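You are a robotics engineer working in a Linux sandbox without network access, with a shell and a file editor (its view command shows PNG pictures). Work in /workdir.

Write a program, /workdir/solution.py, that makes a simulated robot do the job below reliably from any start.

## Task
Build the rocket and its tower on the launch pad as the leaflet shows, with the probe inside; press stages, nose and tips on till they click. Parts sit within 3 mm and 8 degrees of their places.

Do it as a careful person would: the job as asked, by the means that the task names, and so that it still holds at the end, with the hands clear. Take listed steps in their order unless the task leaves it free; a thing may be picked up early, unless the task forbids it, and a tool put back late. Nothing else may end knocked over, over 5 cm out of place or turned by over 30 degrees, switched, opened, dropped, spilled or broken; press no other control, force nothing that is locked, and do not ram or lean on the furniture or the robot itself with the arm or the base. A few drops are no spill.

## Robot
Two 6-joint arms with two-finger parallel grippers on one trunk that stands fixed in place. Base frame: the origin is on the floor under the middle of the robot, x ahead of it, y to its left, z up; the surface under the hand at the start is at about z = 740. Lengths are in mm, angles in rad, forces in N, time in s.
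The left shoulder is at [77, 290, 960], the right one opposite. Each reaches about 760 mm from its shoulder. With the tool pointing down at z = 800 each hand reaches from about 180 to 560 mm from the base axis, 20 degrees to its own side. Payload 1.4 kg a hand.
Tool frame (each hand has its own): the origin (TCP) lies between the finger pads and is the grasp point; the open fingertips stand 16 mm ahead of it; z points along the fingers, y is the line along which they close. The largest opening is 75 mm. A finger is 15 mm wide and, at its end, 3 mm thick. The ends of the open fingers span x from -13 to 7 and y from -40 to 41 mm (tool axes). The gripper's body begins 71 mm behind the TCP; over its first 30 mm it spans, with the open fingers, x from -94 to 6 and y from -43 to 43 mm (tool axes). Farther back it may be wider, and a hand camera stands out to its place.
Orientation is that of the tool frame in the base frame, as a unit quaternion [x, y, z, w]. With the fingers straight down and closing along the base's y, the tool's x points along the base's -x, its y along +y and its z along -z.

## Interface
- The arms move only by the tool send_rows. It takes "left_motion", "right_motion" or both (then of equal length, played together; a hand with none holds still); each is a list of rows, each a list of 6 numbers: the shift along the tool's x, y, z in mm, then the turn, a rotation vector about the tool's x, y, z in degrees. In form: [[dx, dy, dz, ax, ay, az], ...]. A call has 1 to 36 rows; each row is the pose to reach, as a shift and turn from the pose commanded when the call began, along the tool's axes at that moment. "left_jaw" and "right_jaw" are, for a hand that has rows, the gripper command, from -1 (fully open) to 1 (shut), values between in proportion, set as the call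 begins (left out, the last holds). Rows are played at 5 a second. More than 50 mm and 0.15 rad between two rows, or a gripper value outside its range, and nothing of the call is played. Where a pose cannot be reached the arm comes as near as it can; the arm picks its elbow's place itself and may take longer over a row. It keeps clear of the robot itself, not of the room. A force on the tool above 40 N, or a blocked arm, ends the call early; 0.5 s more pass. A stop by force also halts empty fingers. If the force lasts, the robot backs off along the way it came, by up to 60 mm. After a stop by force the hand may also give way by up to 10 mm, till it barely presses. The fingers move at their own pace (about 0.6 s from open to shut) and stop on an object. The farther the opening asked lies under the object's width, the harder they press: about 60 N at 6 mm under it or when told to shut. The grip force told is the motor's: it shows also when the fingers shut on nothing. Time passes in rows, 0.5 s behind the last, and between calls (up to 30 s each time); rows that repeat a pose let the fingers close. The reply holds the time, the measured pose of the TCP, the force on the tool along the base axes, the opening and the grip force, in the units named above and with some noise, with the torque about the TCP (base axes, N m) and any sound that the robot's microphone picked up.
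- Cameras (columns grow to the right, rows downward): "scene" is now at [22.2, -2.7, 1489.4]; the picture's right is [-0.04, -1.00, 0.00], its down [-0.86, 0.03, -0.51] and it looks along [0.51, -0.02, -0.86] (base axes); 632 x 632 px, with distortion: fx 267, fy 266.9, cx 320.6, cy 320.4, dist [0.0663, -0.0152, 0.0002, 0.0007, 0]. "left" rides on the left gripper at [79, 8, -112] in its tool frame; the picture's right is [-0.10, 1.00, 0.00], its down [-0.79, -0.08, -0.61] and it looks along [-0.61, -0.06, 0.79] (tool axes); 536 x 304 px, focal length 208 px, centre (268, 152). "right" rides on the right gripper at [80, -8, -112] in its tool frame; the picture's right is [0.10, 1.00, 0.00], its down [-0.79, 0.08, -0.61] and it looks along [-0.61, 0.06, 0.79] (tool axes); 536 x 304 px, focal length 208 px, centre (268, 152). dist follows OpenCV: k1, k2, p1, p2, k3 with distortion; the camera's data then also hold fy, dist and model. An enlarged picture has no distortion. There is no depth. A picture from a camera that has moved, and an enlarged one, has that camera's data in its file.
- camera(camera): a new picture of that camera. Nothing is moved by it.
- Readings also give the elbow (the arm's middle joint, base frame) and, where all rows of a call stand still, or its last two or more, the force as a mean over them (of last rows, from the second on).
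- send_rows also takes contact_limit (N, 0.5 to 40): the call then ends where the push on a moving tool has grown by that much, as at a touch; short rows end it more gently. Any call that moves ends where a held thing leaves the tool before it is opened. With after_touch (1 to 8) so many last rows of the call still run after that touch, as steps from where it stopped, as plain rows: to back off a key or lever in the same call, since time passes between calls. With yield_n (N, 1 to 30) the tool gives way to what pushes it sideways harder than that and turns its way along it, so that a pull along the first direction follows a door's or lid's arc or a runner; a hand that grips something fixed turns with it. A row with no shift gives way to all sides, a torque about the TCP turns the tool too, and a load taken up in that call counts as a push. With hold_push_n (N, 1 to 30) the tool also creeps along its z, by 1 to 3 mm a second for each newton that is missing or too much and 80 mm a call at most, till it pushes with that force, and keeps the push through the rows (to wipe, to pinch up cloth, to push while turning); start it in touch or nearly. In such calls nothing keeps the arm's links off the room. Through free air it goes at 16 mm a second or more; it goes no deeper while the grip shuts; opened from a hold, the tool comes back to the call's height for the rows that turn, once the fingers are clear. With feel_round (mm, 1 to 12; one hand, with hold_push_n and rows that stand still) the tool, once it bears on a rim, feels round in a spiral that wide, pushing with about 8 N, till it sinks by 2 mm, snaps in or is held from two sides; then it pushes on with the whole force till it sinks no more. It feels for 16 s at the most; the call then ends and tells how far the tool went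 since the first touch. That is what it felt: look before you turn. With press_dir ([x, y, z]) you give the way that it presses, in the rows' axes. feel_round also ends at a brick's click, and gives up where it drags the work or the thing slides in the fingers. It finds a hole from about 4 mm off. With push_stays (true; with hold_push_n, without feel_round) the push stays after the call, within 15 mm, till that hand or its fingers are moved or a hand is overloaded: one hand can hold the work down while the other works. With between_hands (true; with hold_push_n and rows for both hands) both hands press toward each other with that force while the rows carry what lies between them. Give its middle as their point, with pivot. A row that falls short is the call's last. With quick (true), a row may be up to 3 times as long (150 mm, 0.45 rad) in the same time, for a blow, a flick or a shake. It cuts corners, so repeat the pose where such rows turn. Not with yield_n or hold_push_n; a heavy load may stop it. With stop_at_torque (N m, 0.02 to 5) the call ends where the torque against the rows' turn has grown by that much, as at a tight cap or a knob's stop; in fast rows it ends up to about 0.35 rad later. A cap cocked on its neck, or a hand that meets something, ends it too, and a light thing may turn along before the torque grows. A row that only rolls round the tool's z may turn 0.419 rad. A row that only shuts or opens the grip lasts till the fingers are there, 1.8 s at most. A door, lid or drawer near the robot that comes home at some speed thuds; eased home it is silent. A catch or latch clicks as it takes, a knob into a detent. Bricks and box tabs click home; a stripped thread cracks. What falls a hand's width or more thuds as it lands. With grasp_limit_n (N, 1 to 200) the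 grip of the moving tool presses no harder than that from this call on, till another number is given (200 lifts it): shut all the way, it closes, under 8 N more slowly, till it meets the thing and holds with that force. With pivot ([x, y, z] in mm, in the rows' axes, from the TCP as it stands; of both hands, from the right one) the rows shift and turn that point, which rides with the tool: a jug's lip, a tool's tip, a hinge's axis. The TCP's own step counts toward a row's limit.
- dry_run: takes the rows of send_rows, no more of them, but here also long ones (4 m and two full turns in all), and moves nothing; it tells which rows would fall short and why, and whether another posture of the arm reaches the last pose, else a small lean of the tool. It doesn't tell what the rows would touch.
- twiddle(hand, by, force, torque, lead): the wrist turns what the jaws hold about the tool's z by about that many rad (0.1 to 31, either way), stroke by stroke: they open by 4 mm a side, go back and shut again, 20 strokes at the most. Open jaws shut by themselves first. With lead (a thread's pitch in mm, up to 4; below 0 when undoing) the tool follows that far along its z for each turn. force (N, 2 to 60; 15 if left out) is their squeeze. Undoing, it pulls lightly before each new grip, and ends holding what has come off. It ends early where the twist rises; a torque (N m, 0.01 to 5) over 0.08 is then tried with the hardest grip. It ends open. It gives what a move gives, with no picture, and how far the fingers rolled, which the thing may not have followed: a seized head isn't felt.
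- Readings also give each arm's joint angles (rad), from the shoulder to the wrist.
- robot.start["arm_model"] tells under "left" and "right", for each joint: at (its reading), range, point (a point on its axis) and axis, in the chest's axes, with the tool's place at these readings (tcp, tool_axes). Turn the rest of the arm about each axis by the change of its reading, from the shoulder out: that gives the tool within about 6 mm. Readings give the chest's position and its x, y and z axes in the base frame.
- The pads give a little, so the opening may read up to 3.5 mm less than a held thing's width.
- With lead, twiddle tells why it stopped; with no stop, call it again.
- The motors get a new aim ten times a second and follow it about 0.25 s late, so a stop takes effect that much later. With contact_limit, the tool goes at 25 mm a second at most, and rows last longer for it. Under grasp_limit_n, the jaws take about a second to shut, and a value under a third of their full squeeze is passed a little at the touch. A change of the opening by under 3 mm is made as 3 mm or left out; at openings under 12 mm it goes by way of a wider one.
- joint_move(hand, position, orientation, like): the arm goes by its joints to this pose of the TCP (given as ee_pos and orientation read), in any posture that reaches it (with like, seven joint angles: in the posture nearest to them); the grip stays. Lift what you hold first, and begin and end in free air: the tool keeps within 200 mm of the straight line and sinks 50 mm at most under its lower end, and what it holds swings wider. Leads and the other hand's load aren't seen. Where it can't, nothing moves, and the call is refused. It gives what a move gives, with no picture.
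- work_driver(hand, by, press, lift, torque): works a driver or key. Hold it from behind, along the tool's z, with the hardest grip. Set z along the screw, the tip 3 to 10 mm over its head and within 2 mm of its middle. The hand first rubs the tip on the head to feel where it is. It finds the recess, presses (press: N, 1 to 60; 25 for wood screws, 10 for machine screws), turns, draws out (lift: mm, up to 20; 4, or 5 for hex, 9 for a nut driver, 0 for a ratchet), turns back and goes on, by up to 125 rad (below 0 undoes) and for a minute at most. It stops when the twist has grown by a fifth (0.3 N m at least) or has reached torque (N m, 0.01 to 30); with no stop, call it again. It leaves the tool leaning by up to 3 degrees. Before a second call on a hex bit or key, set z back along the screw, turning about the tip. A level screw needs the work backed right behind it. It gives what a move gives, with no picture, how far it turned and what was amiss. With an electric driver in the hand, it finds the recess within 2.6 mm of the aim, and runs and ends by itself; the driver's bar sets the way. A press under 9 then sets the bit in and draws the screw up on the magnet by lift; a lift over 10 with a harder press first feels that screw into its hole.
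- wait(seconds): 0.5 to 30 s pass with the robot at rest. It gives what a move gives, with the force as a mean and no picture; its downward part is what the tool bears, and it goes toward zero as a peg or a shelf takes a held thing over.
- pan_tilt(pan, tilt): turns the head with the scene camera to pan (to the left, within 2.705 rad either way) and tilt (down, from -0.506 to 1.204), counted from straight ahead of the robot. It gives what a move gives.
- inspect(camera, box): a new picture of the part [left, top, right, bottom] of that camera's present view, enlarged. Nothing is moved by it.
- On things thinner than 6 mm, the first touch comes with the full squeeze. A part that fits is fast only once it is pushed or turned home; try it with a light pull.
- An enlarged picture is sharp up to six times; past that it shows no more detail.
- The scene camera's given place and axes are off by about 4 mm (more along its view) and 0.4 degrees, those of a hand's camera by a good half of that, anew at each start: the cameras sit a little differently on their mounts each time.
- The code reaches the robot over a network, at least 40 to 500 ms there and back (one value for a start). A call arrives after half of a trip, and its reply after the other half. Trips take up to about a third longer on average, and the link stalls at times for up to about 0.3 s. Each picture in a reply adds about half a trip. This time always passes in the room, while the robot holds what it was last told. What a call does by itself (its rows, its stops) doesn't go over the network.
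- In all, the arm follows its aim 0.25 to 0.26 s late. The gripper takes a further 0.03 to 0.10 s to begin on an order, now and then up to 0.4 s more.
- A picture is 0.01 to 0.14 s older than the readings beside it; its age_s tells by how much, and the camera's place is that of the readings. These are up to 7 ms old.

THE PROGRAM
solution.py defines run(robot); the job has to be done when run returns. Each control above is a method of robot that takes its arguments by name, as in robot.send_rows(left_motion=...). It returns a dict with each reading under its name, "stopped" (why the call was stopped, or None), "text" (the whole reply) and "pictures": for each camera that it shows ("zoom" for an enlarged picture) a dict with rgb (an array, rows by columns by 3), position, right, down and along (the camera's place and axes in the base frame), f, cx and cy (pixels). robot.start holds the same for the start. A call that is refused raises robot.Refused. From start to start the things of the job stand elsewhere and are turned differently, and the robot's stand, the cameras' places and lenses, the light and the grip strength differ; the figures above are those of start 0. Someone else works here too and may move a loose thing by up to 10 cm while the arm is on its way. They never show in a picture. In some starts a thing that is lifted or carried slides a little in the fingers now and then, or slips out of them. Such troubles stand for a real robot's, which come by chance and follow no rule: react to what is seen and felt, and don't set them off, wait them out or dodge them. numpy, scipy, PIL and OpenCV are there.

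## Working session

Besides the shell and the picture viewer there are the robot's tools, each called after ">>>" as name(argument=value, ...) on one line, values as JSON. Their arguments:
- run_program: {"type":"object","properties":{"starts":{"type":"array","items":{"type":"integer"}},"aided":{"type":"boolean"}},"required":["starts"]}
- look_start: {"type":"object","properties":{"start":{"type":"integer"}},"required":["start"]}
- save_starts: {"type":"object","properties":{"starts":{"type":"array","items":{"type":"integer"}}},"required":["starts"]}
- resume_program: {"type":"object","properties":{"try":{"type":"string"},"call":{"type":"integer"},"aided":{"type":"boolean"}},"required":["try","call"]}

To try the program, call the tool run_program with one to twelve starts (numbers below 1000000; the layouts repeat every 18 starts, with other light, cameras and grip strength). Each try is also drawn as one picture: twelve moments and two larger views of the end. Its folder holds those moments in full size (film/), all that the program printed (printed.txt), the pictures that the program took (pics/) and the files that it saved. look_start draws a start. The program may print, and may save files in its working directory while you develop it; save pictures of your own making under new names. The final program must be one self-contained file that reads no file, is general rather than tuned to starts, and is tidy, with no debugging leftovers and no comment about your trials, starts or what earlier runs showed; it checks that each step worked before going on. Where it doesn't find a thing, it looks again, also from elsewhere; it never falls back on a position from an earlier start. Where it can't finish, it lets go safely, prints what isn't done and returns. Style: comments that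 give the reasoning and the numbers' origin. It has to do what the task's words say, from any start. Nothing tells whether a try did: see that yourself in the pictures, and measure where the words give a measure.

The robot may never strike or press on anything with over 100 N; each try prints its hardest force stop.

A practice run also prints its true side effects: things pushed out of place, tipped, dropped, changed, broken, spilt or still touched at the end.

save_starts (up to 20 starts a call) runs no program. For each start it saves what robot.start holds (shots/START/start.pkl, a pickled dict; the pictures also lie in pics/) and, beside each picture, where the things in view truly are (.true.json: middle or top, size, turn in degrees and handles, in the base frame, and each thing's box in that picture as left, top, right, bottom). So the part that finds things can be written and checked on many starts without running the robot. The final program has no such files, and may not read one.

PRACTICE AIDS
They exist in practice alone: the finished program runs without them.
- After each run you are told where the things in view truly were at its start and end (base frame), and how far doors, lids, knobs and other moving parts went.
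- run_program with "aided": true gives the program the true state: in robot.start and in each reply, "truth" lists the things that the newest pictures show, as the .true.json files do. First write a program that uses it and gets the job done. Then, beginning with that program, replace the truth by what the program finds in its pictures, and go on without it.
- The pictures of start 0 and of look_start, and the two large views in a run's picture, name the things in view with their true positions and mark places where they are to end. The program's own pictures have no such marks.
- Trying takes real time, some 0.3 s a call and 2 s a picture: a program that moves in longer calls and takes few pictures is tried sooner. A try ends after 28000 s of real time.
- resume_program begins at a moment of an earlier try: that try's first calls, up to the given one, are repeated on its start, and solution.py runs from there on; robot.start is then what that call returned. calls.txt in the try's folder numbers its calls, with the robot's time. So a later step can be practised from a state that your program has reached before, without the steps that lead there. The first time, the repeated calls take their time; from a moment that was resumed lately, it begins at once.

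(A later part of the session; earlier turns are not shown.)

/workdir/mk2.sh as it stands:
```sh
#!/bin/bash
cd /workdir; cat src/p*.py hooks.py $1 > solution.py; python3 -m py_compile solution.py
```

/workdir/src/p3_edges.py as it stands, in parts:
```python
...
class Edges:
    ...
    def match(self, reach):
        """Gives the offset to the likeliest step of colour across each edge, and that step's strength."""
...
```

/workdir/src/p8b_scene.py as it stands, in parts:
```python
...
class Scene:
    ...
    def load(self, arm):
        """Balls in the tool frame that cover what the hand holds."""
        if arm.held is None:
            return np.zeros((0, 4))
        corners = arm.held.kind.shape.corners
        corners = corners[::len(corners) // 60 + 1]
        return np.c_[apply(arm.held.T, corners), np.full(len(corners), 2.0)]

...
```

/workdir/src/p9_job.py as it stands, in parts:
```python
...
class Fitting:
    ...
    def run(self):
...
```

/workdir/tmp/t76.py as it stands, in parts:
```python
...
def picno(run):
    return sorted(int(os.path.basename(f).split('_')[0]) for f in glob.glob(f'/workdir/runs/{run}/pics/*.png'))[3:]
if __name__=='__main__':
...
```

View /workdir/tmp/m.png

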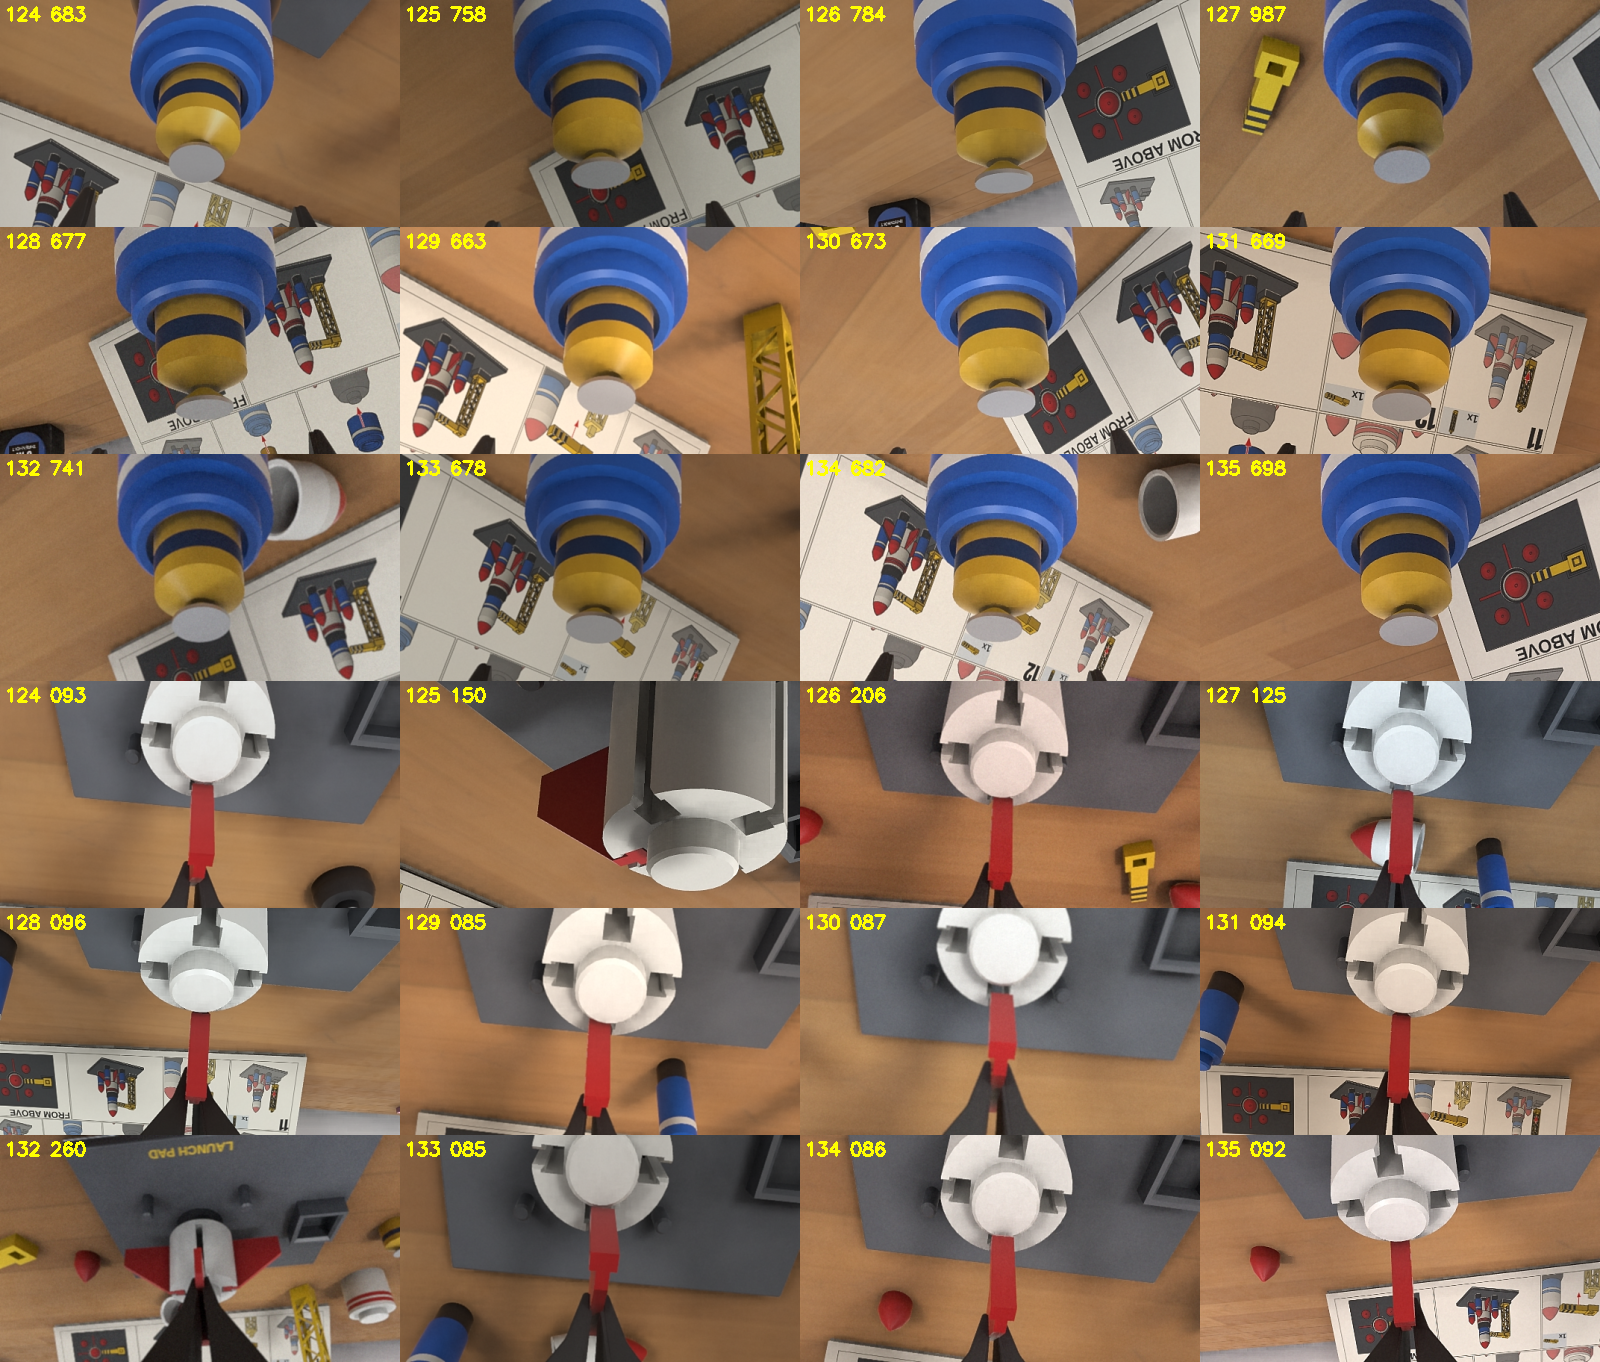

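```bash
cd /workdir && cat > tmp/seq.py <<'E'
import sys,glob,cv2,numpy as np,os
# seq.py cols run:from:count[:stride] ...
cols=int(sys.argv[1]);ims=[]
for a in sys.argv[2:]:
    run,k,n,*st=a.split(':');st=int(st[0]) if st else 1
    fs=sorted(glob.glob(f'runs/{run}/pics/*.png'),key=lambda f:int(os.path.basename(f).split('_')[0]))
    fs=[f for f in fs if int(os.path.basename(f).split('_')[0])>=int(k)][::st][:int(n)]
    for f in fs:
        im=cv2.resize(cv2.imread(f),(320,182),interpolation=cv2.INTER_AREA)
        cv2.putText(im,run.split('start')[1]+' '+os.path.basename(f)[:-4],(4,16),0,.5,(0,255,255),1);ims.append(im)
while len(ims)%cols: ims.append(0*ims[0])
cv2.imwrite('tmp/m.png',np.vstack([np.hstack(ims[k:k+cols]) for k in range(0,len(ims),cols)]))
E
python3 tmp/seq.py 4 060_start125:150:4 060_start128:97:4 060_start131:95:4 060_start133:86:4 060_start135:93:4; cp tmp/m.png tmp/m1.png; python3 tmp/seq.py 5 060_start135:755:30
```

```text
(no output)
```

View /workdir/tmp/m1.png

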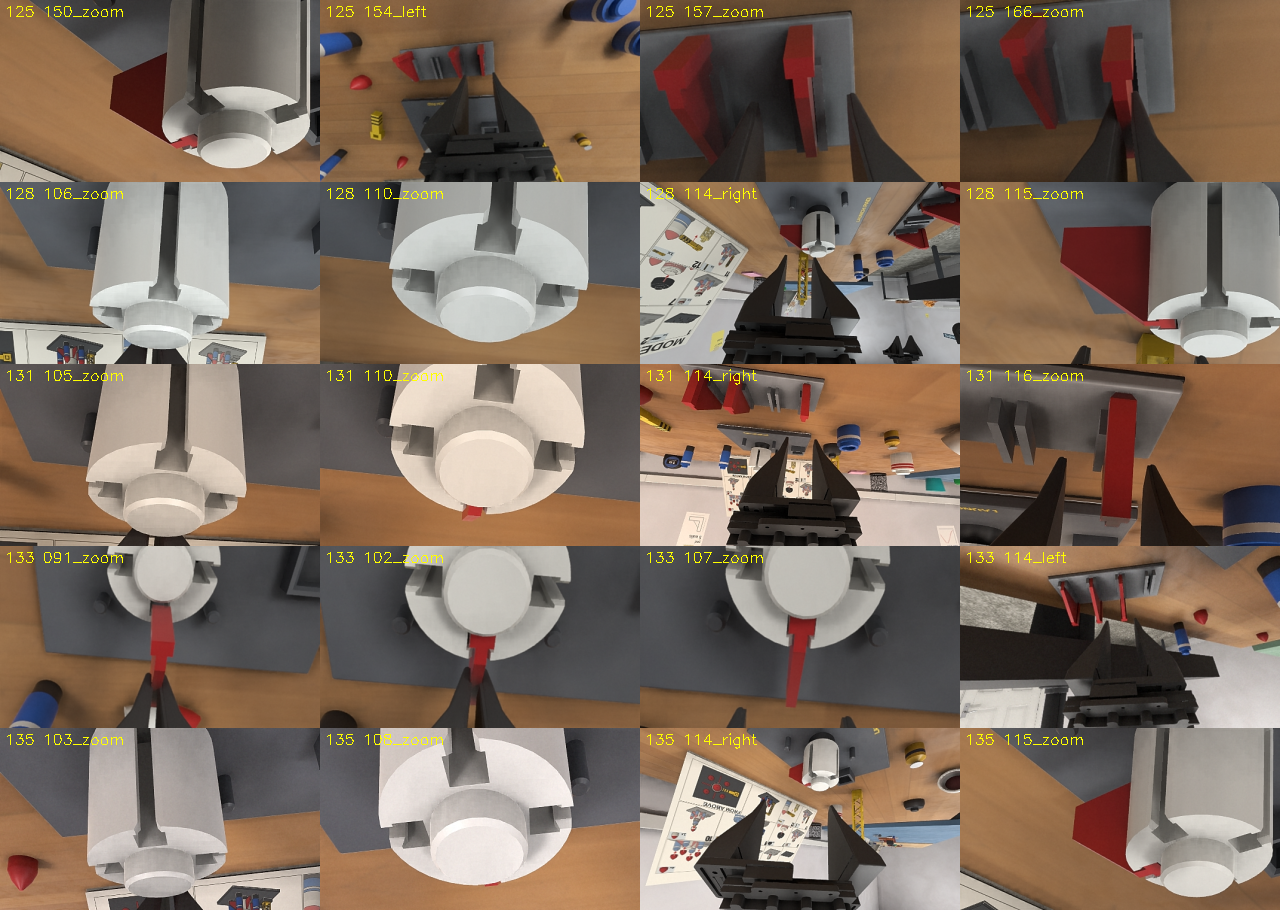

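View /workdir/tmp/m.png

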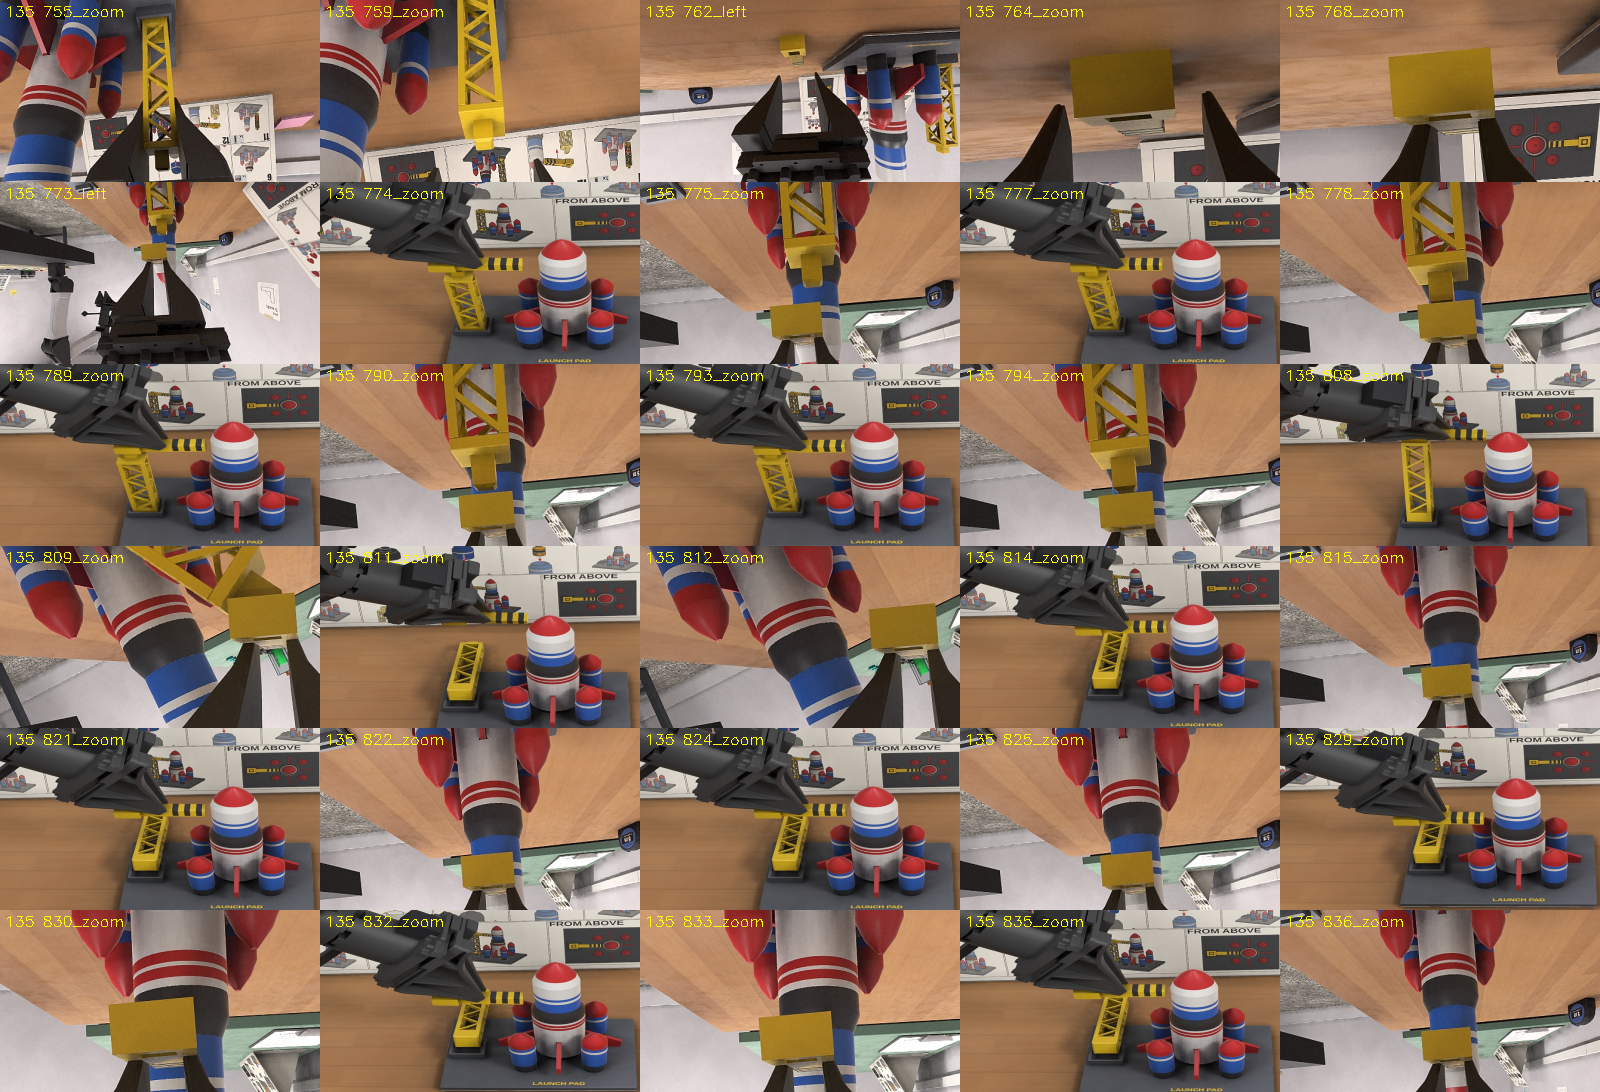

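```bash
cd /workdir && cat > tmp/t97.py <<'E'
import glob,re,numpy as np,collections
num=lambda s:np.array([float(x) for x in re.findall(r'-?\d+\.?\d*(?:e-?\d+)?',s)])
rows=collections.defaultdict(list)
for f in sorted(glob.glob('/workdir/runs/0[345]*_start*/log.txt')):
    if int(f.split('/')[-2][:3])<36: continue
    kind=None;cur=None
    for l in open(f,errors='ignore'):
        m=re.match(r'== step \d+ deliver (.*?) (left|right) cost \S+ lean (-?\d+)',l)
        if m: kind=m.group(1);lean=int(m.group(3));arm=m.group(2)
        s=l.strip()
        if s.startswith('landed'): cur=[('l',num(s[s.index('['):s.index(']')]))]
        elif s.startswith('slide ') and cur is not None: cur.append((s.split()[1],num(s[s.index('['):s.index(']')])))
        elif s.startswith('slid [') and cur is not None:
            rows[kind].append((f.split('/')[-2],arm,lean,cur,num(s[s.index('['):s.index(']')])));cur=None
for k,v in rows.items():
    m=np.array([max(np.linalg.norm(o[:2]) for _,o in c) for *_,c,e in v])
    print(k,len(v),'max aside pct 50/90/99/100',np.percentile(m,[50,90,99,100]).round(1))
v=rows['tower arm']
v.sort(key=lambda r:-max(np.linalg.norm(o[:2]) for _,o in r[3]))
for r in v[:14]:
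    print(r[0],r[1],r[2],' '.join(f"{n}:({o[0]:.0f},{o[1]:.0f},{o[2]:.0f})" for n,o in r[3]),'->',r[4].round(1))
print()
for r in v:
    if r[4][2]>9.8: print('miss',r[0],r[1],r[2],' '.join(f"{n}:({o[0]:.0f},{o[1]:.0f},{o[2]:.0f})" for n,o in r[3]),'->',r[4].round(1))
print(collections.Counter(max(int(n) for n,o in r[3][1:]) if len(r[3])>1 else 0 for r in v if r[4][2]<=9.8))
E
python3 tmp/t97.py | cut -c1-230; sed -n 790,812p runs/060_start135/calls.txt | tr '\n' ';'; for k in 790 794 809 812; do cat runs/060_start135/pics/${k}_zoom.json | cut -c1-150; echo; done
```

```text
tail 126 max aside pct 50/90/99/100 [ 1.8  8.4 11.3 12.3]
fin 328 max aside pct 50/90/99/100 [ 3.5  5.4 10.7 31.9]
booster 296 max aside pct 50/90/99/100 [1.4 2.1 3.2 9.2]
tip 284 max aside pct 50/90/99/100 [ 1.6  3.1  4.7 21.5]
lower tank 71 max aside pct 50/90/99/100 [1.6 2.2 2.7 2.8]
collar 65 max aside pct 50/90/99/100 [1.6 2.4 2.8 2.8]
upper tank 58 max aside pct 50/90/99/100 [1.3 3.  4.3 4.4]
probe 57 max aside pct 50/90/99/100 [1.6 3.5 3.9 3.9]
nose 56 max aside pct 50/90/99/100 [1.2 2.3 2.7 2.9]
tower 68 max aside pct 50/90/99/100 [1.5 2.2 2.8 2.8]
tower arm 69 max aside pct 50/90/99/100 [4.2 5.9 7.5 8.3]
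040_start88 left 31 l:(-1,-3,12) 4:(-4,-7,4) 4:(-3,-6,2) 4:(-2,-5,1) 6:(-1,-3,0) -> [-0.8 -0.4  1.5]
045_start109 right 30 l:(0,-0,15) 4:(5,-5,4) 4:(1,-1,1) -> [-0.   1.9  1. ]
044_start95 right 37 l:(-0,1,14) 4:(-6,-2,3) 4:(-6,-1,1) 6:(-4,1,0) -> [-3.1 -0.4  1.4]
044_start91 right 30 l:(-0,-1,13) 4:(4,-5,3) 4:(3,-4,1) 6:(3,-1,0) -> [0.6 1.6 1.2]
043_start12 left -22 l:(-1,-0,12) 4:(-6,-1,2) 4:(-5,0,1) 6:(-3,0,-0) -> [-0.9  2.5  2.2]
044_start96 left 30 l:(-0,-0,12) 4:(-2,-6,2) 4:(-1,-3,1) -> [ 0.2 -0.3  1.1]
045_start110 left 52 l:(0,-0,12) 4:(-5,-3,2) 4:(-6,-1,1) 6:(-4,-0,-0) -> [-1.4  0.5  1.2]
040_start79 right 22 l:(1,1,13) 4:(5,-3,4) 4:(2,-0,0) -> [-0.5 -0.5  0.9]
052_start1 left 30 l:(-0,-1,9) 4:(-2,-5,2) 4:(0,-4,1) 6:(1,-2,-0) -> [-1.3  0.   1.8]
048_start119 left 37 l:(-0,0,11) 4:(-5,3,3) 4:(-4,3,2) 6:(0,-0,1) -> [2.2 0.5 1.3]
036_start66 left 37 l:(0,-0,11) 4:(-4,-4,2) 4:(-3,-1,1) 6:(-2,1,0) -> [-0.6  0.6  1.5]
045_start101 left 37 l:(-1,0,9) 4:(-6,1,2) 4:(-4,-0,2) 6:(-2,0,1) -> [-3.   0.3  1.5]
036_start60 left 30 l:(-0,-0,11) 4:(-1,-5,1) 4:(0,-3,1) -> [-0.4 -0.5  1. ]
040_start77 left 67 l:(-1,-1,17) 4:(-5,-2,2) 4:(-4,-1,1) 6:(-3,0,-0) -> [-0.5  3.4  1.1]

Counter({4: 42, 6: 26, 11: 1})
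790 1445.4 s send_rows;791 1447.3 s send_rows;792 1448.6 s send_rows;793 1448.7 s inspect;794 1449.8 s inspect;795 1451.8 s send_rows;796 1453.7 s send_rows;797 1455.8 s send_rows;798 1455.9 s inspect;799 1463.3 s send_rows;800 1464.2 s joint_move;801 1467.8 s wait;802 1468.0 s camera;803 1468.7 s inspect;804 1472.8 s send_rows;805 1473.0 s camera;806 1473.5 s inspect;807 1477.8 s send_rows;808 1481.4 s wait;809 1481.5 s camera;810 1482.4 s inspect;811 1486.5 s send_rows;812 1490.2 s wait;{"position": [568.6, 243.7, 929.6], "right": [0.9974, -0.0503, 0.0511], "down": [-0.0476, 0.0686, 0.9965], "along": [-0.0537, -0.9964, 0.0659], "f": 4

{"position": [569.5, 243.6, 928.6], "right": [0.9967, -0.0574, 0.0578], "down": [-0.0537, 0.07, 0.9961], "along": [-0.0612, -0.9959, 0.0667], "f": 442

{"position": [629.6, 238.8, 912.5], "right": [0.9083, -0.0602, 0.414], "down": [-0.4132, 0.0271, 0.9103], "along": [-0.066, -0.9978, -0.0003], "f": 55

{"position": [628.0, 241.2, 916.0], "right": [0.9122, -0.0579, 0.4059], "down": [-0.4052, 0.0242, 0.914], "along": [-0.0628, -0.9981, -0.0014], "f": 5
```

```bash
cd /workdir && python3 - <<'E'
import cv2,numpy as np
ims=[cv2.imread(f'runs/060_start135/pics/{k}_zoom.png') for k in (793,794,808,809)]
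ims=[cv2.resize(i,(int(i.shape[1]*420/i.shape[0]),420)) for i in ims]
cv2.imwrite('tmp/m.png',np.vstack([np.hstack(ims[:2]),np.hstack(ims[2:])]))
E
```

```text
(no output)
```

View /workdir/tmp/m.png

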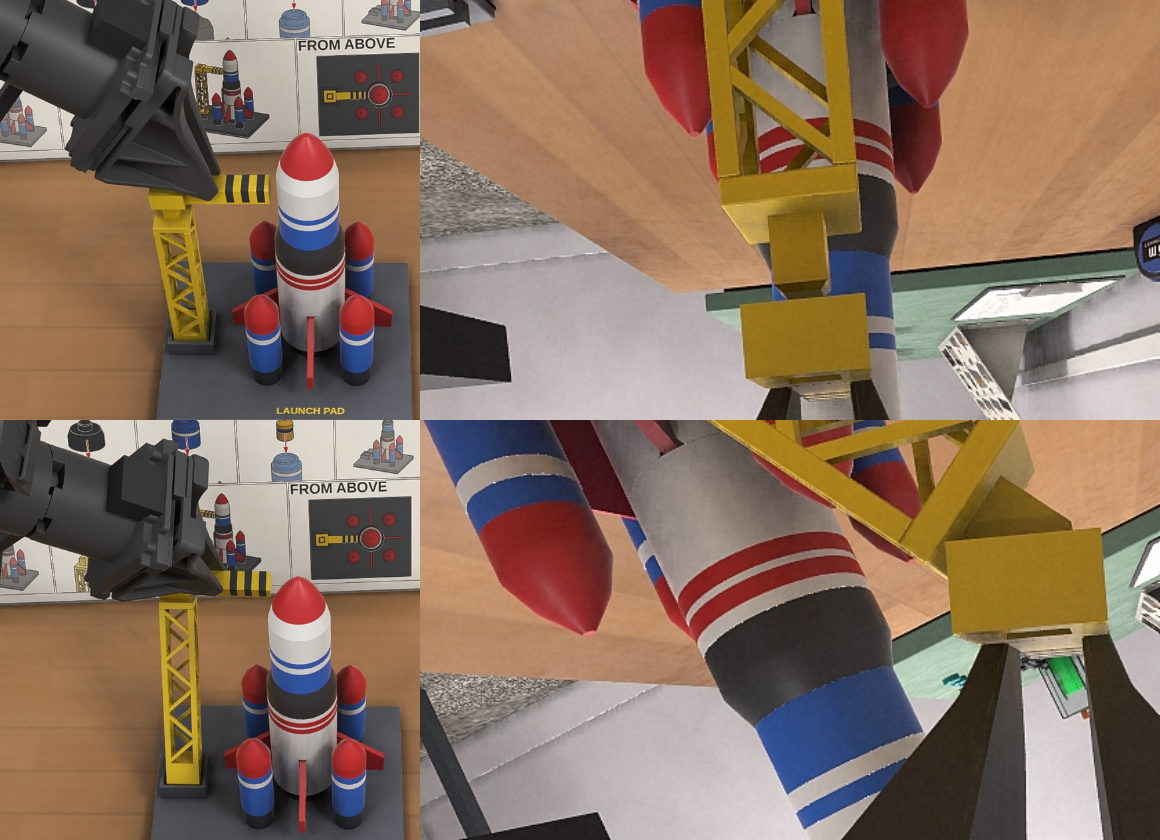

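```bash
cd /workdir && ls runs/060_start127/pics/*.png | xargs -n1 basename | sort -n | awk -F_ '$1>130 && $1<480{printf "%s ",$0}' | sed 's/.png//g;s/_zoom/z/g;s/_left/L/g;s/_right/R/g;s/_scene/S/g'; echo; cat body_h.py; cat mkh.sh
```

```text
138z 143z 146R 147z 154L 157z 161z 165L 166z 172z 175L 178z 188z 191L 192z 194z 201z 203z 210z 213z 214z 216z 217z 220z 221z 226z 227z 229z 230z 239z 240z 242z 243z 246z 247z 272z 273z 275z 276z 279z 280z 283z 284z 287z 288z 290z 291z 300z 301z 303z 304z 306z 307z 313z 314z 325z 326z 330z 336R 337z 339R 341z 342z 343z 344z 345z 347z 348z 349z 350z 351z 353L 355L 356z 358L 361z 362z 363z 364z 365z 366z 367z 368z 369z 370z 372L 374L 380L 382L 383z 385z 388z 390L 393z 395z 396z 397z 398z 399z 400z 401z 402z 403z 409L 415R 416z 418R 419z 422z 427z 431z 434z 436z 438z 440z 450z 453L 454z 456z 466z 475z 479z 
def run(robot):
    import inspect
    job=Job(Spy(robot))
    rng=np.random.default_rng(int(robot.start['left_ee_pos'][0]*10)+int(robot.start['right_ee_pos'][1]*10)%97+SEED)
    if not DO:
        w=np.array([1]+[.4]*4+[.25]*4+[.3]*4+[.8,1,.8,.8,1,1,1]);hit=rng.choice(20,5,replace=False,p=w/w.sum())
        DO.update({k:int(k in hit) for k in range(20)})
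    harness(job,rng)
    try:
        if job.prepare(): build_on(job)
    except Exception:
        DEV.log(traceback.format_exc());raise
    DEV.log('end',DEV.clock())
def build_on(job):
    while True:
        job.build()
        if not (steps:=job.open_steps()): break
        step=steps[0];print('FAILED',step,STEPS[step][0].name);DEV.log('!! FAILED',step,STEPS[step][0].name)
        job.skip.add(step)
        for k,(_,below,_) in enumerate(STEPS):
            if below in job.skip: job.skip.add(k)
        for arm in job.arms:
            with contextlib.suppress(Setback):
                if arm.held: job.lay_down(arm)
        for b in job.stock:
            if b.lost and b.kind is STEPS[step][0]: job.stock.remove(b);break
    print('drops',job.drops)
def harness(job,rng):
    import inspect
    if not hasattr(job,'skip'): job.skip=set(range(20))-set(DO);job.drops=[]
    opened=Job.open_steps;send=Arm.send
    Job.open_steps=lambda s:[k for k in opened(s) if k not in s.skip]
    Job.last_step_for=lambda s,b:([k for k in s.open_steps() if STEPS[k][0] is b.kind] or [k for k in range(20) if STEPS[k][0] is b.kind])[-1]
    room_at=Job.room_at
    def room(s,step,body):
        skip=s.skip;s.skip={k for k in skip if k<step}
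        try: return room_at(s,step,body)
        finally: s.skip=skip
    Job.room_at=room
    def sender(arm,aims,**options):
        body=arm.held;step=(job.open_steps() or [0])[0]
        if (body and len(aims)>12 and arm.sound and inspect.stack()[2].function=='move' and body.kind is STEPS[step][0] and job.drops.count(step)<DO[step]
                and body.world()[2,2]>.97):
            job.drops.append(step);k=int(rng.integers(2,8) if rng.random()<.7 else rng.integers(3,max(len(aims)-6,6)));job.moves[step]=0
            off=np.r_[0,0,0,rng.uniform(-.35,.35,2),0]
            aims=np.array(aims[:k+3])+np.minimum(np.arange(1,k+4)/k,1)[:,None]**2*off*(k<8)
            send(arm,aims[:k]);DEV.log('== DROP',body.kind.name,body.world()[:3,3],'call',DEV.calls)
            send(arm,aims[k:k+3],**arm.jaw(arm.opening+10))
            arm.aim,arm.in_step=arm.q,False;arm.resync();arm.slipped=True
            raise Mishap(f'DROP {body.kind.name}')
        return send(arm,aims,**options)
    Arm.send=sender
#!/bin/bash
# mkh.sh SEED "{step:drops,...}"
cd /workdir; (cat body_h.py; echo "SEED=$1;DO=$2") > tmp/body_h.py; ./mk2.sh tmp/body_h.py
```

```bash
cd /workdir && python3 tmp/seq.py 5 060_start127:154:10 060_start127:213:10:3 060_start127:313:6 060_start127:353:2 060_start127:380:2
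```

```text
(no output)
```

View /workdir/tmp/m.png

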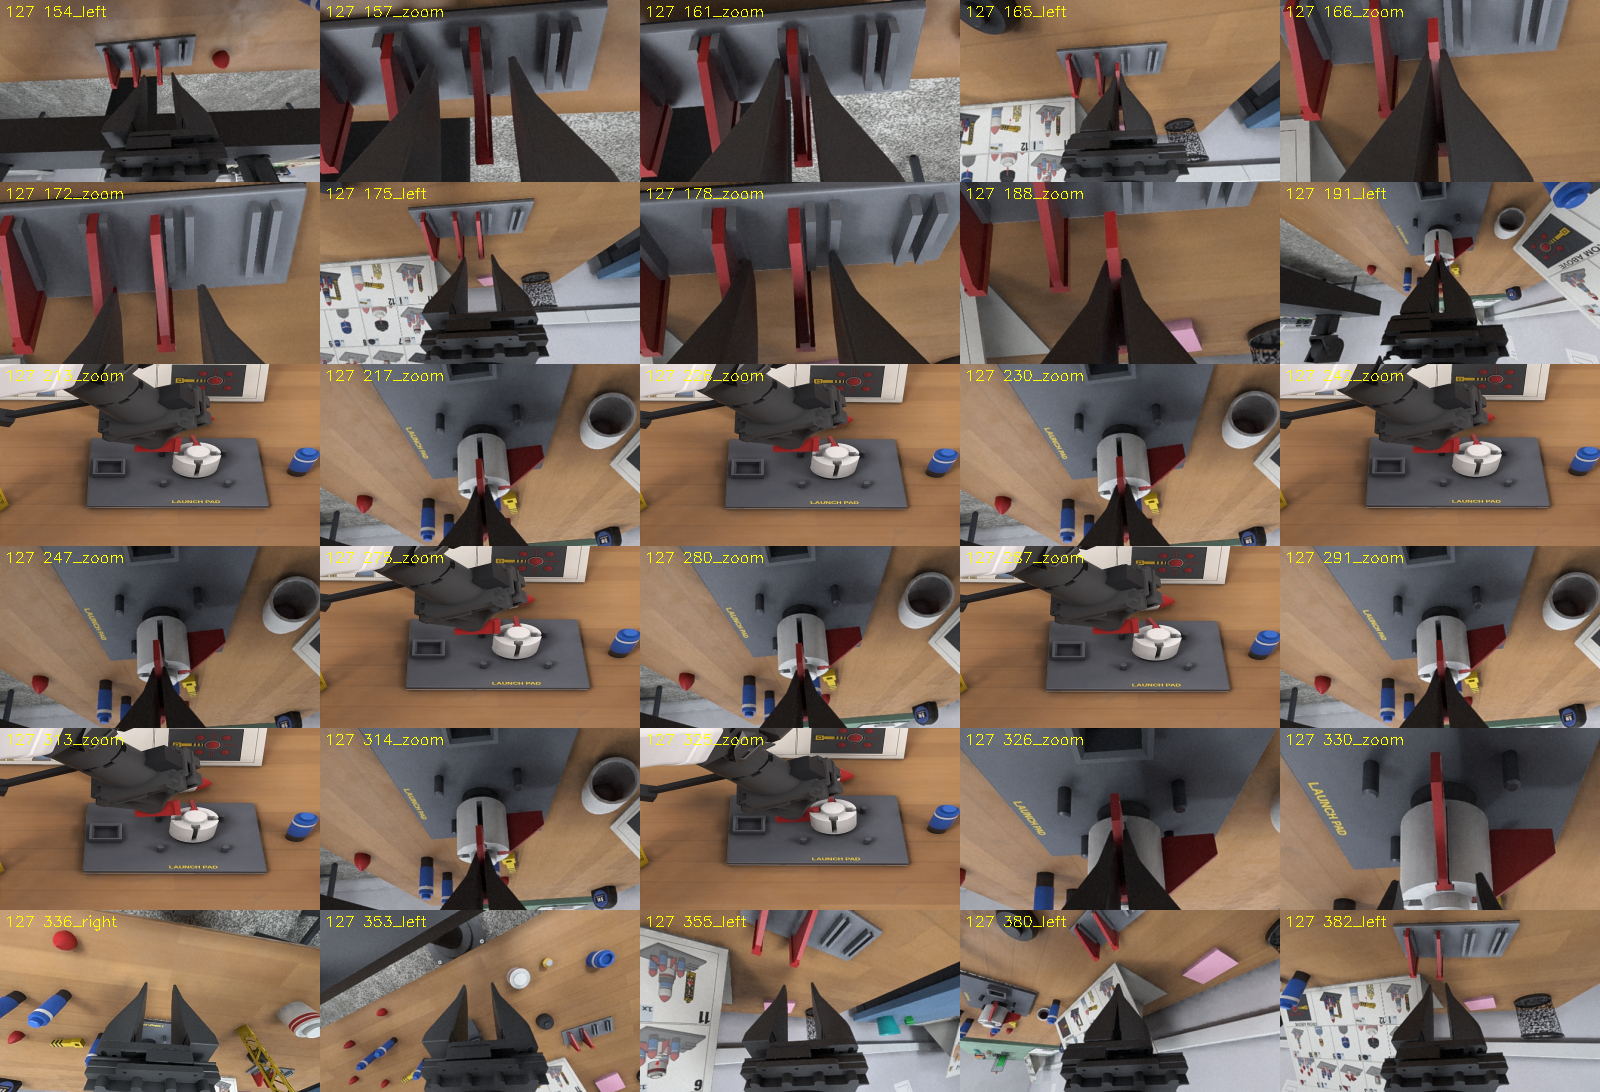

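```bash
cd /workdir && ls runs/060_start127/film; python3 - <<'E'
import cv2,numpy as np,glob
fs=sorted(glob.glob('runs/060_start127/film/*.png'))
ims=[cv2.imread(fs[k]) for k in (1,2,3,4,5,11)]
print(ims[0].shape)
ims=[cv2.resize(i[150:440,90:550],None,fx=1.6,fy=1.6,interpolation=cv2.INTER_CUBIC) for i in ims]
for i,k in zip(ims,(1,2,3,4,5,11)): cv2.putText(i,fs[k].split('/')[-1],(4,20),0,.7,(0,255,255),2)
cv2.imwrite('tmp/m.png',np.vstack([np.hstack(ims[k:k+2]) for k in (0,2,4)]))
E
for k in 154_left 157_zoom 161_zoom 165_left 166_zoom 172_zoom; do cat runs/060_start127/pics/${k}.json | cut -c1-150; echo; done
```

```text
00_0s.png
01_82s.png
02_142s.png
03_238s.png
04_381s.png
05_581s.png
06_897s.png
07_1106s.png
08_1363s.png
09_1681s.png
10_2087s.png
11_2527s.png
(400, 640, 3)
{"position": [365.2, -118.3, 919.1], "right": [-0.0333, -0.995, 0.0943], "down": [-0.6394, 0.0937, 0.7632], "along": [-0.7681, -0.0349, -0.6393], "f":

{"position": [362.8, -116.5, 876.3], "right": [-0.0315, -0.9954, 0.0901], "down": [-0.638, 0.0894, 0.7648], "along": [-0.7693, -0.0333, -0.638], "f": 

{"position": [364.5, -114.6, 901.4], "right": [-0.0288, -0.9943, 0.1028], "down": [-0.6447, 0.0971, 0.7583], "along": [-0.7639, -0.0444, -0.6438], "f"

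{"position": [450.8, 359.5, 882.2], "right": [0.0827, 0.9942, 0.0683], "down": [0.5551, -0.103, 0.8254], "along": [0.8276, -0.0304, -0.5604], "f": 208

{"position": [450.7, 359.5, 882.2], "right": [0.0826, 0.9942, 0.0683], "down": [0.5551, -0.1029, 0.8254], "along": [0.8276, -0.0303, -0.5604], "f": 60

{"position": [453.8, 358.0, 894.1], "right": [0.0886, 0.994, 0.064], "down": [0.5802, -0.1038, 0.8078], "along": [0.8096, -0.0344, -0.5859], "f": 666.
```

View /workdir/tmp/m.png

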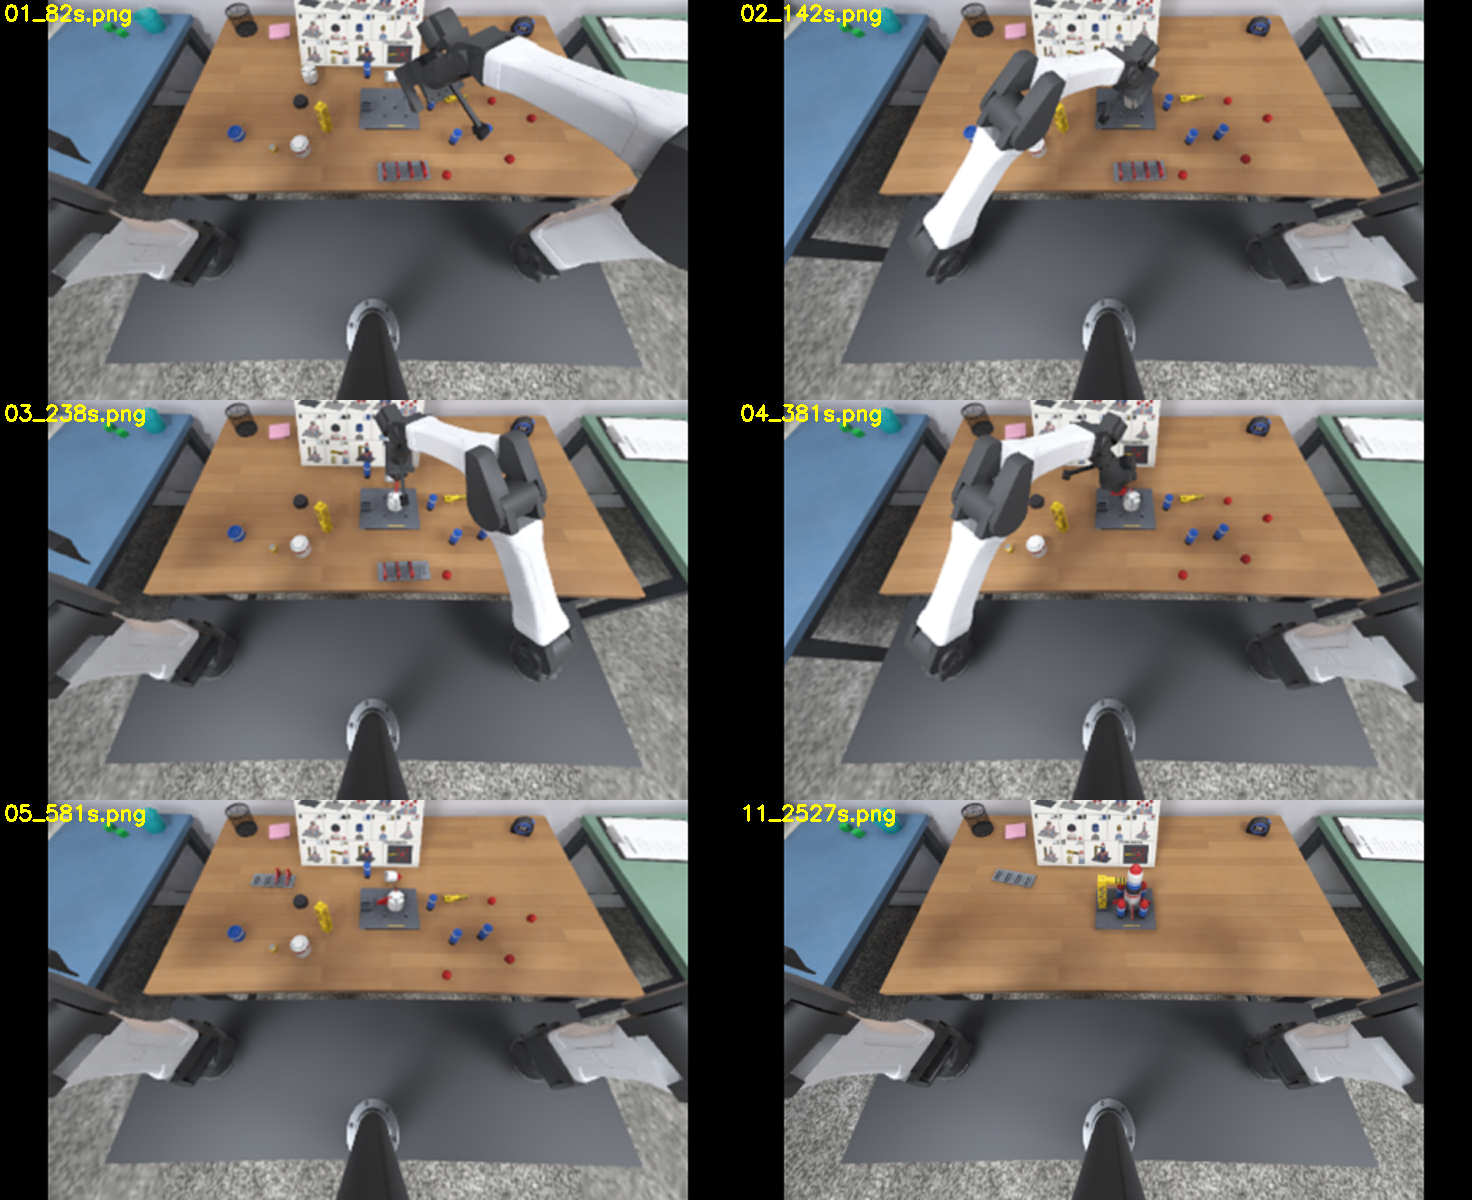

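```bash
cd /workdir && python3 - <<'E'
import cv2,numpy as np
ims=[cv2.imread(f'runs/060_start127/pics/{k}_zoom.png') for k in (157,161,166,172)]
ims=[cv2.resize(i,(740,420)) for i in ims]
cv2.imwrite('tmp/m1.png',np.vstack([np.hstack(ims[:2]),np.hstack(ims[2:])]))
E
ls shots | tr '\n' ' '; ls shots/1 shots/1/pics; python3 -c "
import json,glob
j=json.load(open(glob.glob('shots/1/pics/*scene.true.json')[0]));print(str(j)[:600])"; ls runs/060_start127/pics | grep scene; sed -n 150,170p runs/060_start127/calls.txt | tr '\n' ';'
```

```text
0 1 10 11 12 13 14 15 16 17 2 3 4 5 6 7 8 9 shots/1:
pics
start.pkl

shots/1/pics:
000_left.json
000_left.png
000_left.true.json
000_right.json
000_right.png
000_right.true.json
000_scene.json
000_scene.png
000_scene.true.json
{'time_s': 0.0, 'things': [{'name': 'rocket tail', 'centre': [572.0, 213.0, 774.0], 'size': [48.0, 48.0, 68.0], 'yaw': 104.0, 'tilt': 0, 'foot_top_z': [740.0, 808.0], 'box': [227, 267, 247, 286]}, {'name': 'rocket fin', 'centre': [257.0, -30.0, 766.0], 'size': [46.0, 8.0, 40.0], 'yaw': 3.0, 'tilt': 0, 'foot_top_z': [746.0, 785.0], 'box': [326, 369, 331, 390]}, {'name': 'rocket fin', 'centre': [259.0, -66.0, 766.0], 'size': [46.0, 8.0, 40.0], 'yaw': 3.0, 'tilt': 0, 'foot_top_z': [746.0, 785.0], 'box': [340, 369, 346, 388]}, {'name': 'rocket fin', 'centre': [261.0, -102.0, 766.0], 'size': [46.0,
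000_scene.json
000_scene.png
005_scene.json
005_scene.png
150 350.5 s send_rows;151 352.0 s send_rows;152 353.6 s send_rows;153 355.2 s send_rows;154 356.7 s send_rows;155 358.2 s send_rows;156 359.5 s send_rows;157 361.5 s send_rows;158 361.9 s inspect;159 369.4 s send_rows;160 370.5 s joint_move;161 371.0 s camera;162 372.2 s inspect;163 374.3 s send_rows;164 374.7 s inspect;165 376.8 s send_rows;166 378.4 s send_rows;167 379.9 s send_rows;168 381.4 s send_rows;169 382.9 s send_rows;170 383.3 s inspect;
```

View /workdir/tmp/m1.png

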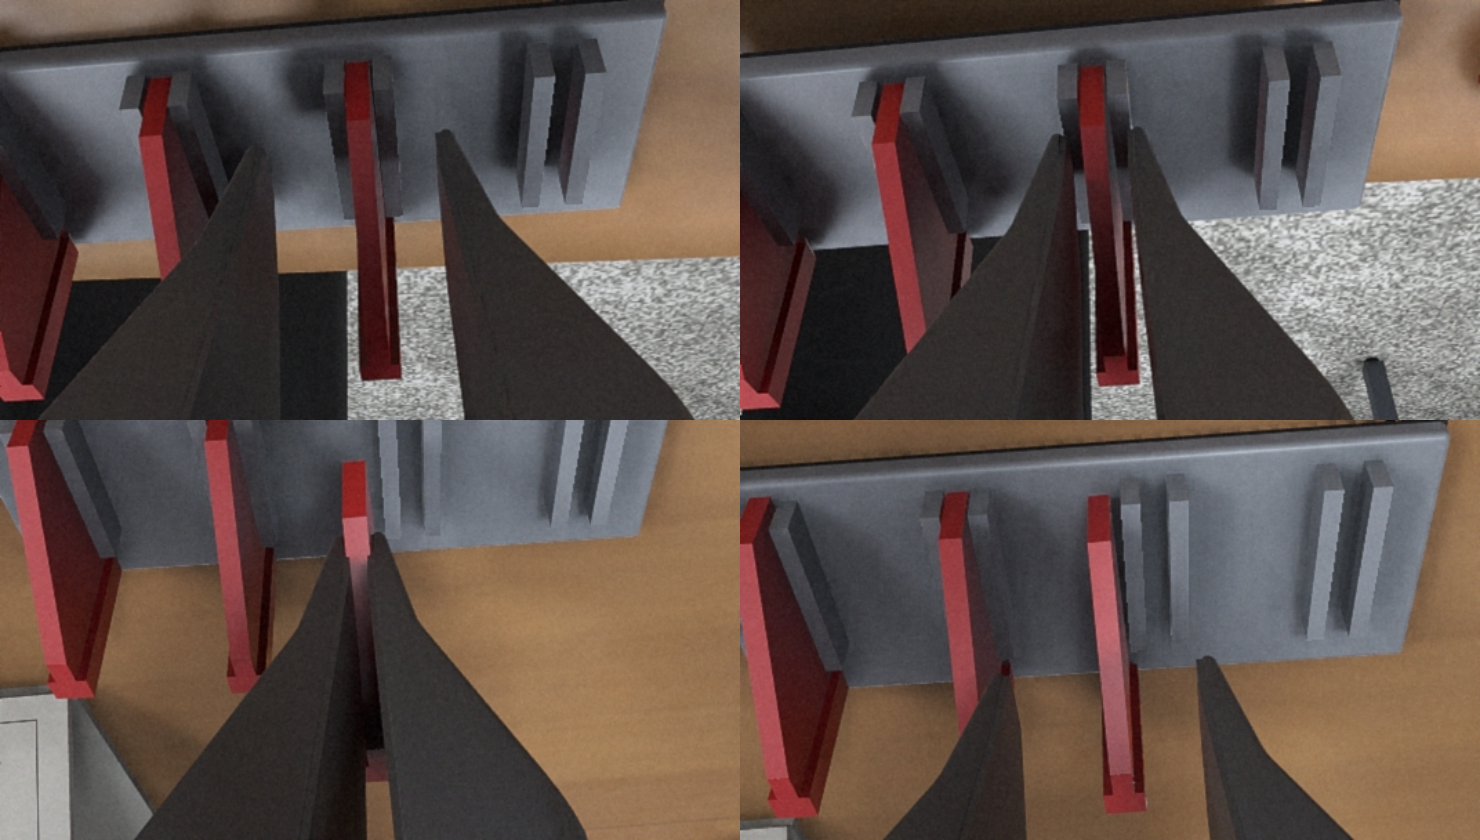

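```bash
cd /workdir && cat > tmp/t98.py <<'E'
import glob,re,numpy as np,collections
rows=collections.defaultdict(list)
for f in sorted(glob.glob('/workdir/runs/0[345]*_start*/log.txt')):
    if int(f.split('/')[-2][:3])<36: continue
    kind=None
    for l in open(f,errors='ignore'):
        m=re.match(r'== step \d+ pick (.*?) (left|right) cost',l)
        if m: kind=m.group(1)
        if l.startswith('== hand over'): kind=None
        if l.startswith('  gripped') and kind: rows[kind].append((float(l.split()[1]),f.split('/')[-2]))
for k,v in rows.items():
    c=collections.Counter(round(x) for x,_ in v)
    print(k,len(v),dict(sorted(c.items())))
print([r for r in rows['fin'] if 4<r[0]<30])
E
python3 tmp/t98.py; cat > tmp/racks.py <<'E'
import sys,glob,cv2,numpy as np,json,os
ims=[]
for pre in sys.argv[1:]:
  for d in sorted(glob.glob(f'runs/{pre}_start*')):
    n=int(d.split('start')[1]);t=json.load(open(f'shots/{n%18}/pics/000_scene.true.json'))['things']
    c=np.mean([x['centre'] for x in t if x['name']=='rocket fin'],0);c[2]=746
    j=json.load(open(sorted(glob.glob(d+'/pics/*_scene.json'))[1]));R=np.array([j['right'],j['down'],j['along']])
    p=np.array(j['position']);im=cv2.imread(sorted(glob.glob(d+'/film/*.png'))[-1])
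    def px(P):
        v=R@(np.array(P)-p);u=v[:2]/v[2];u*=1+.066*(u@u)
        return (np.array([j['cx'],j['cy']])+j['f']*u)*400/632+[120,0]
    u=px(c).round().astype(int);crop=cv2.resize(im[u[1]-22:u[1]+22,u[0]-33:u[0]+33],None,fx=3,fy=3,interpolation=cv2.INTER_CUBIC)
    ring=np.array([(px(c+50*np.array([np.cos(a),np.sin(a),0]))-u+[33,22])*3 for a in np.arange(0,6.3,.2)]).astype(int)
    cv2.polylines(crop,[ring],True,(0,255,0));cv2.drawMarker(crop,(99,66),(0,0,255),0,8);cv2.putText(crop,str(n),(2,14),0,.5,(0,255,255));ims.append(crop)
while len(ims)%6: ims.append(0*ims[0])
cv2.imwrite('tmp/m.png',np.vstack([np.hstack(ims[k:k+6]) for k in range(0,len(ims),6)]))
E
python3 tmp/racks.py 047 060
```

```text
tower 94 {23: 89, 24: 5}
booster 339 {22: 10, 23: 329}
tower arm 139 {12: 3, 13: 74, 21: 60, 22: 2}
tail 133 {47: 133}
fin 417 {2: 1, 3: 398, 4: 5, 38: 3, 39: 6, 44: 3, 45: 1}
tip 381 {0: 3, 22: 6, 23: 372}
lower tank 88 {46: 23, 47: 65}
collar 98 {46: 15, 47: 82, 48: 1}
upper tank 68 {38: 1, 39: 67}
probe 63 {20: 18, 21: 45}
nose 83 {39: 82, 40: 1}
[(4.2, '040_start85'), (4.2, '044_start85'), (4.1, '052_start2'), (4.3, '052_start2')]
```

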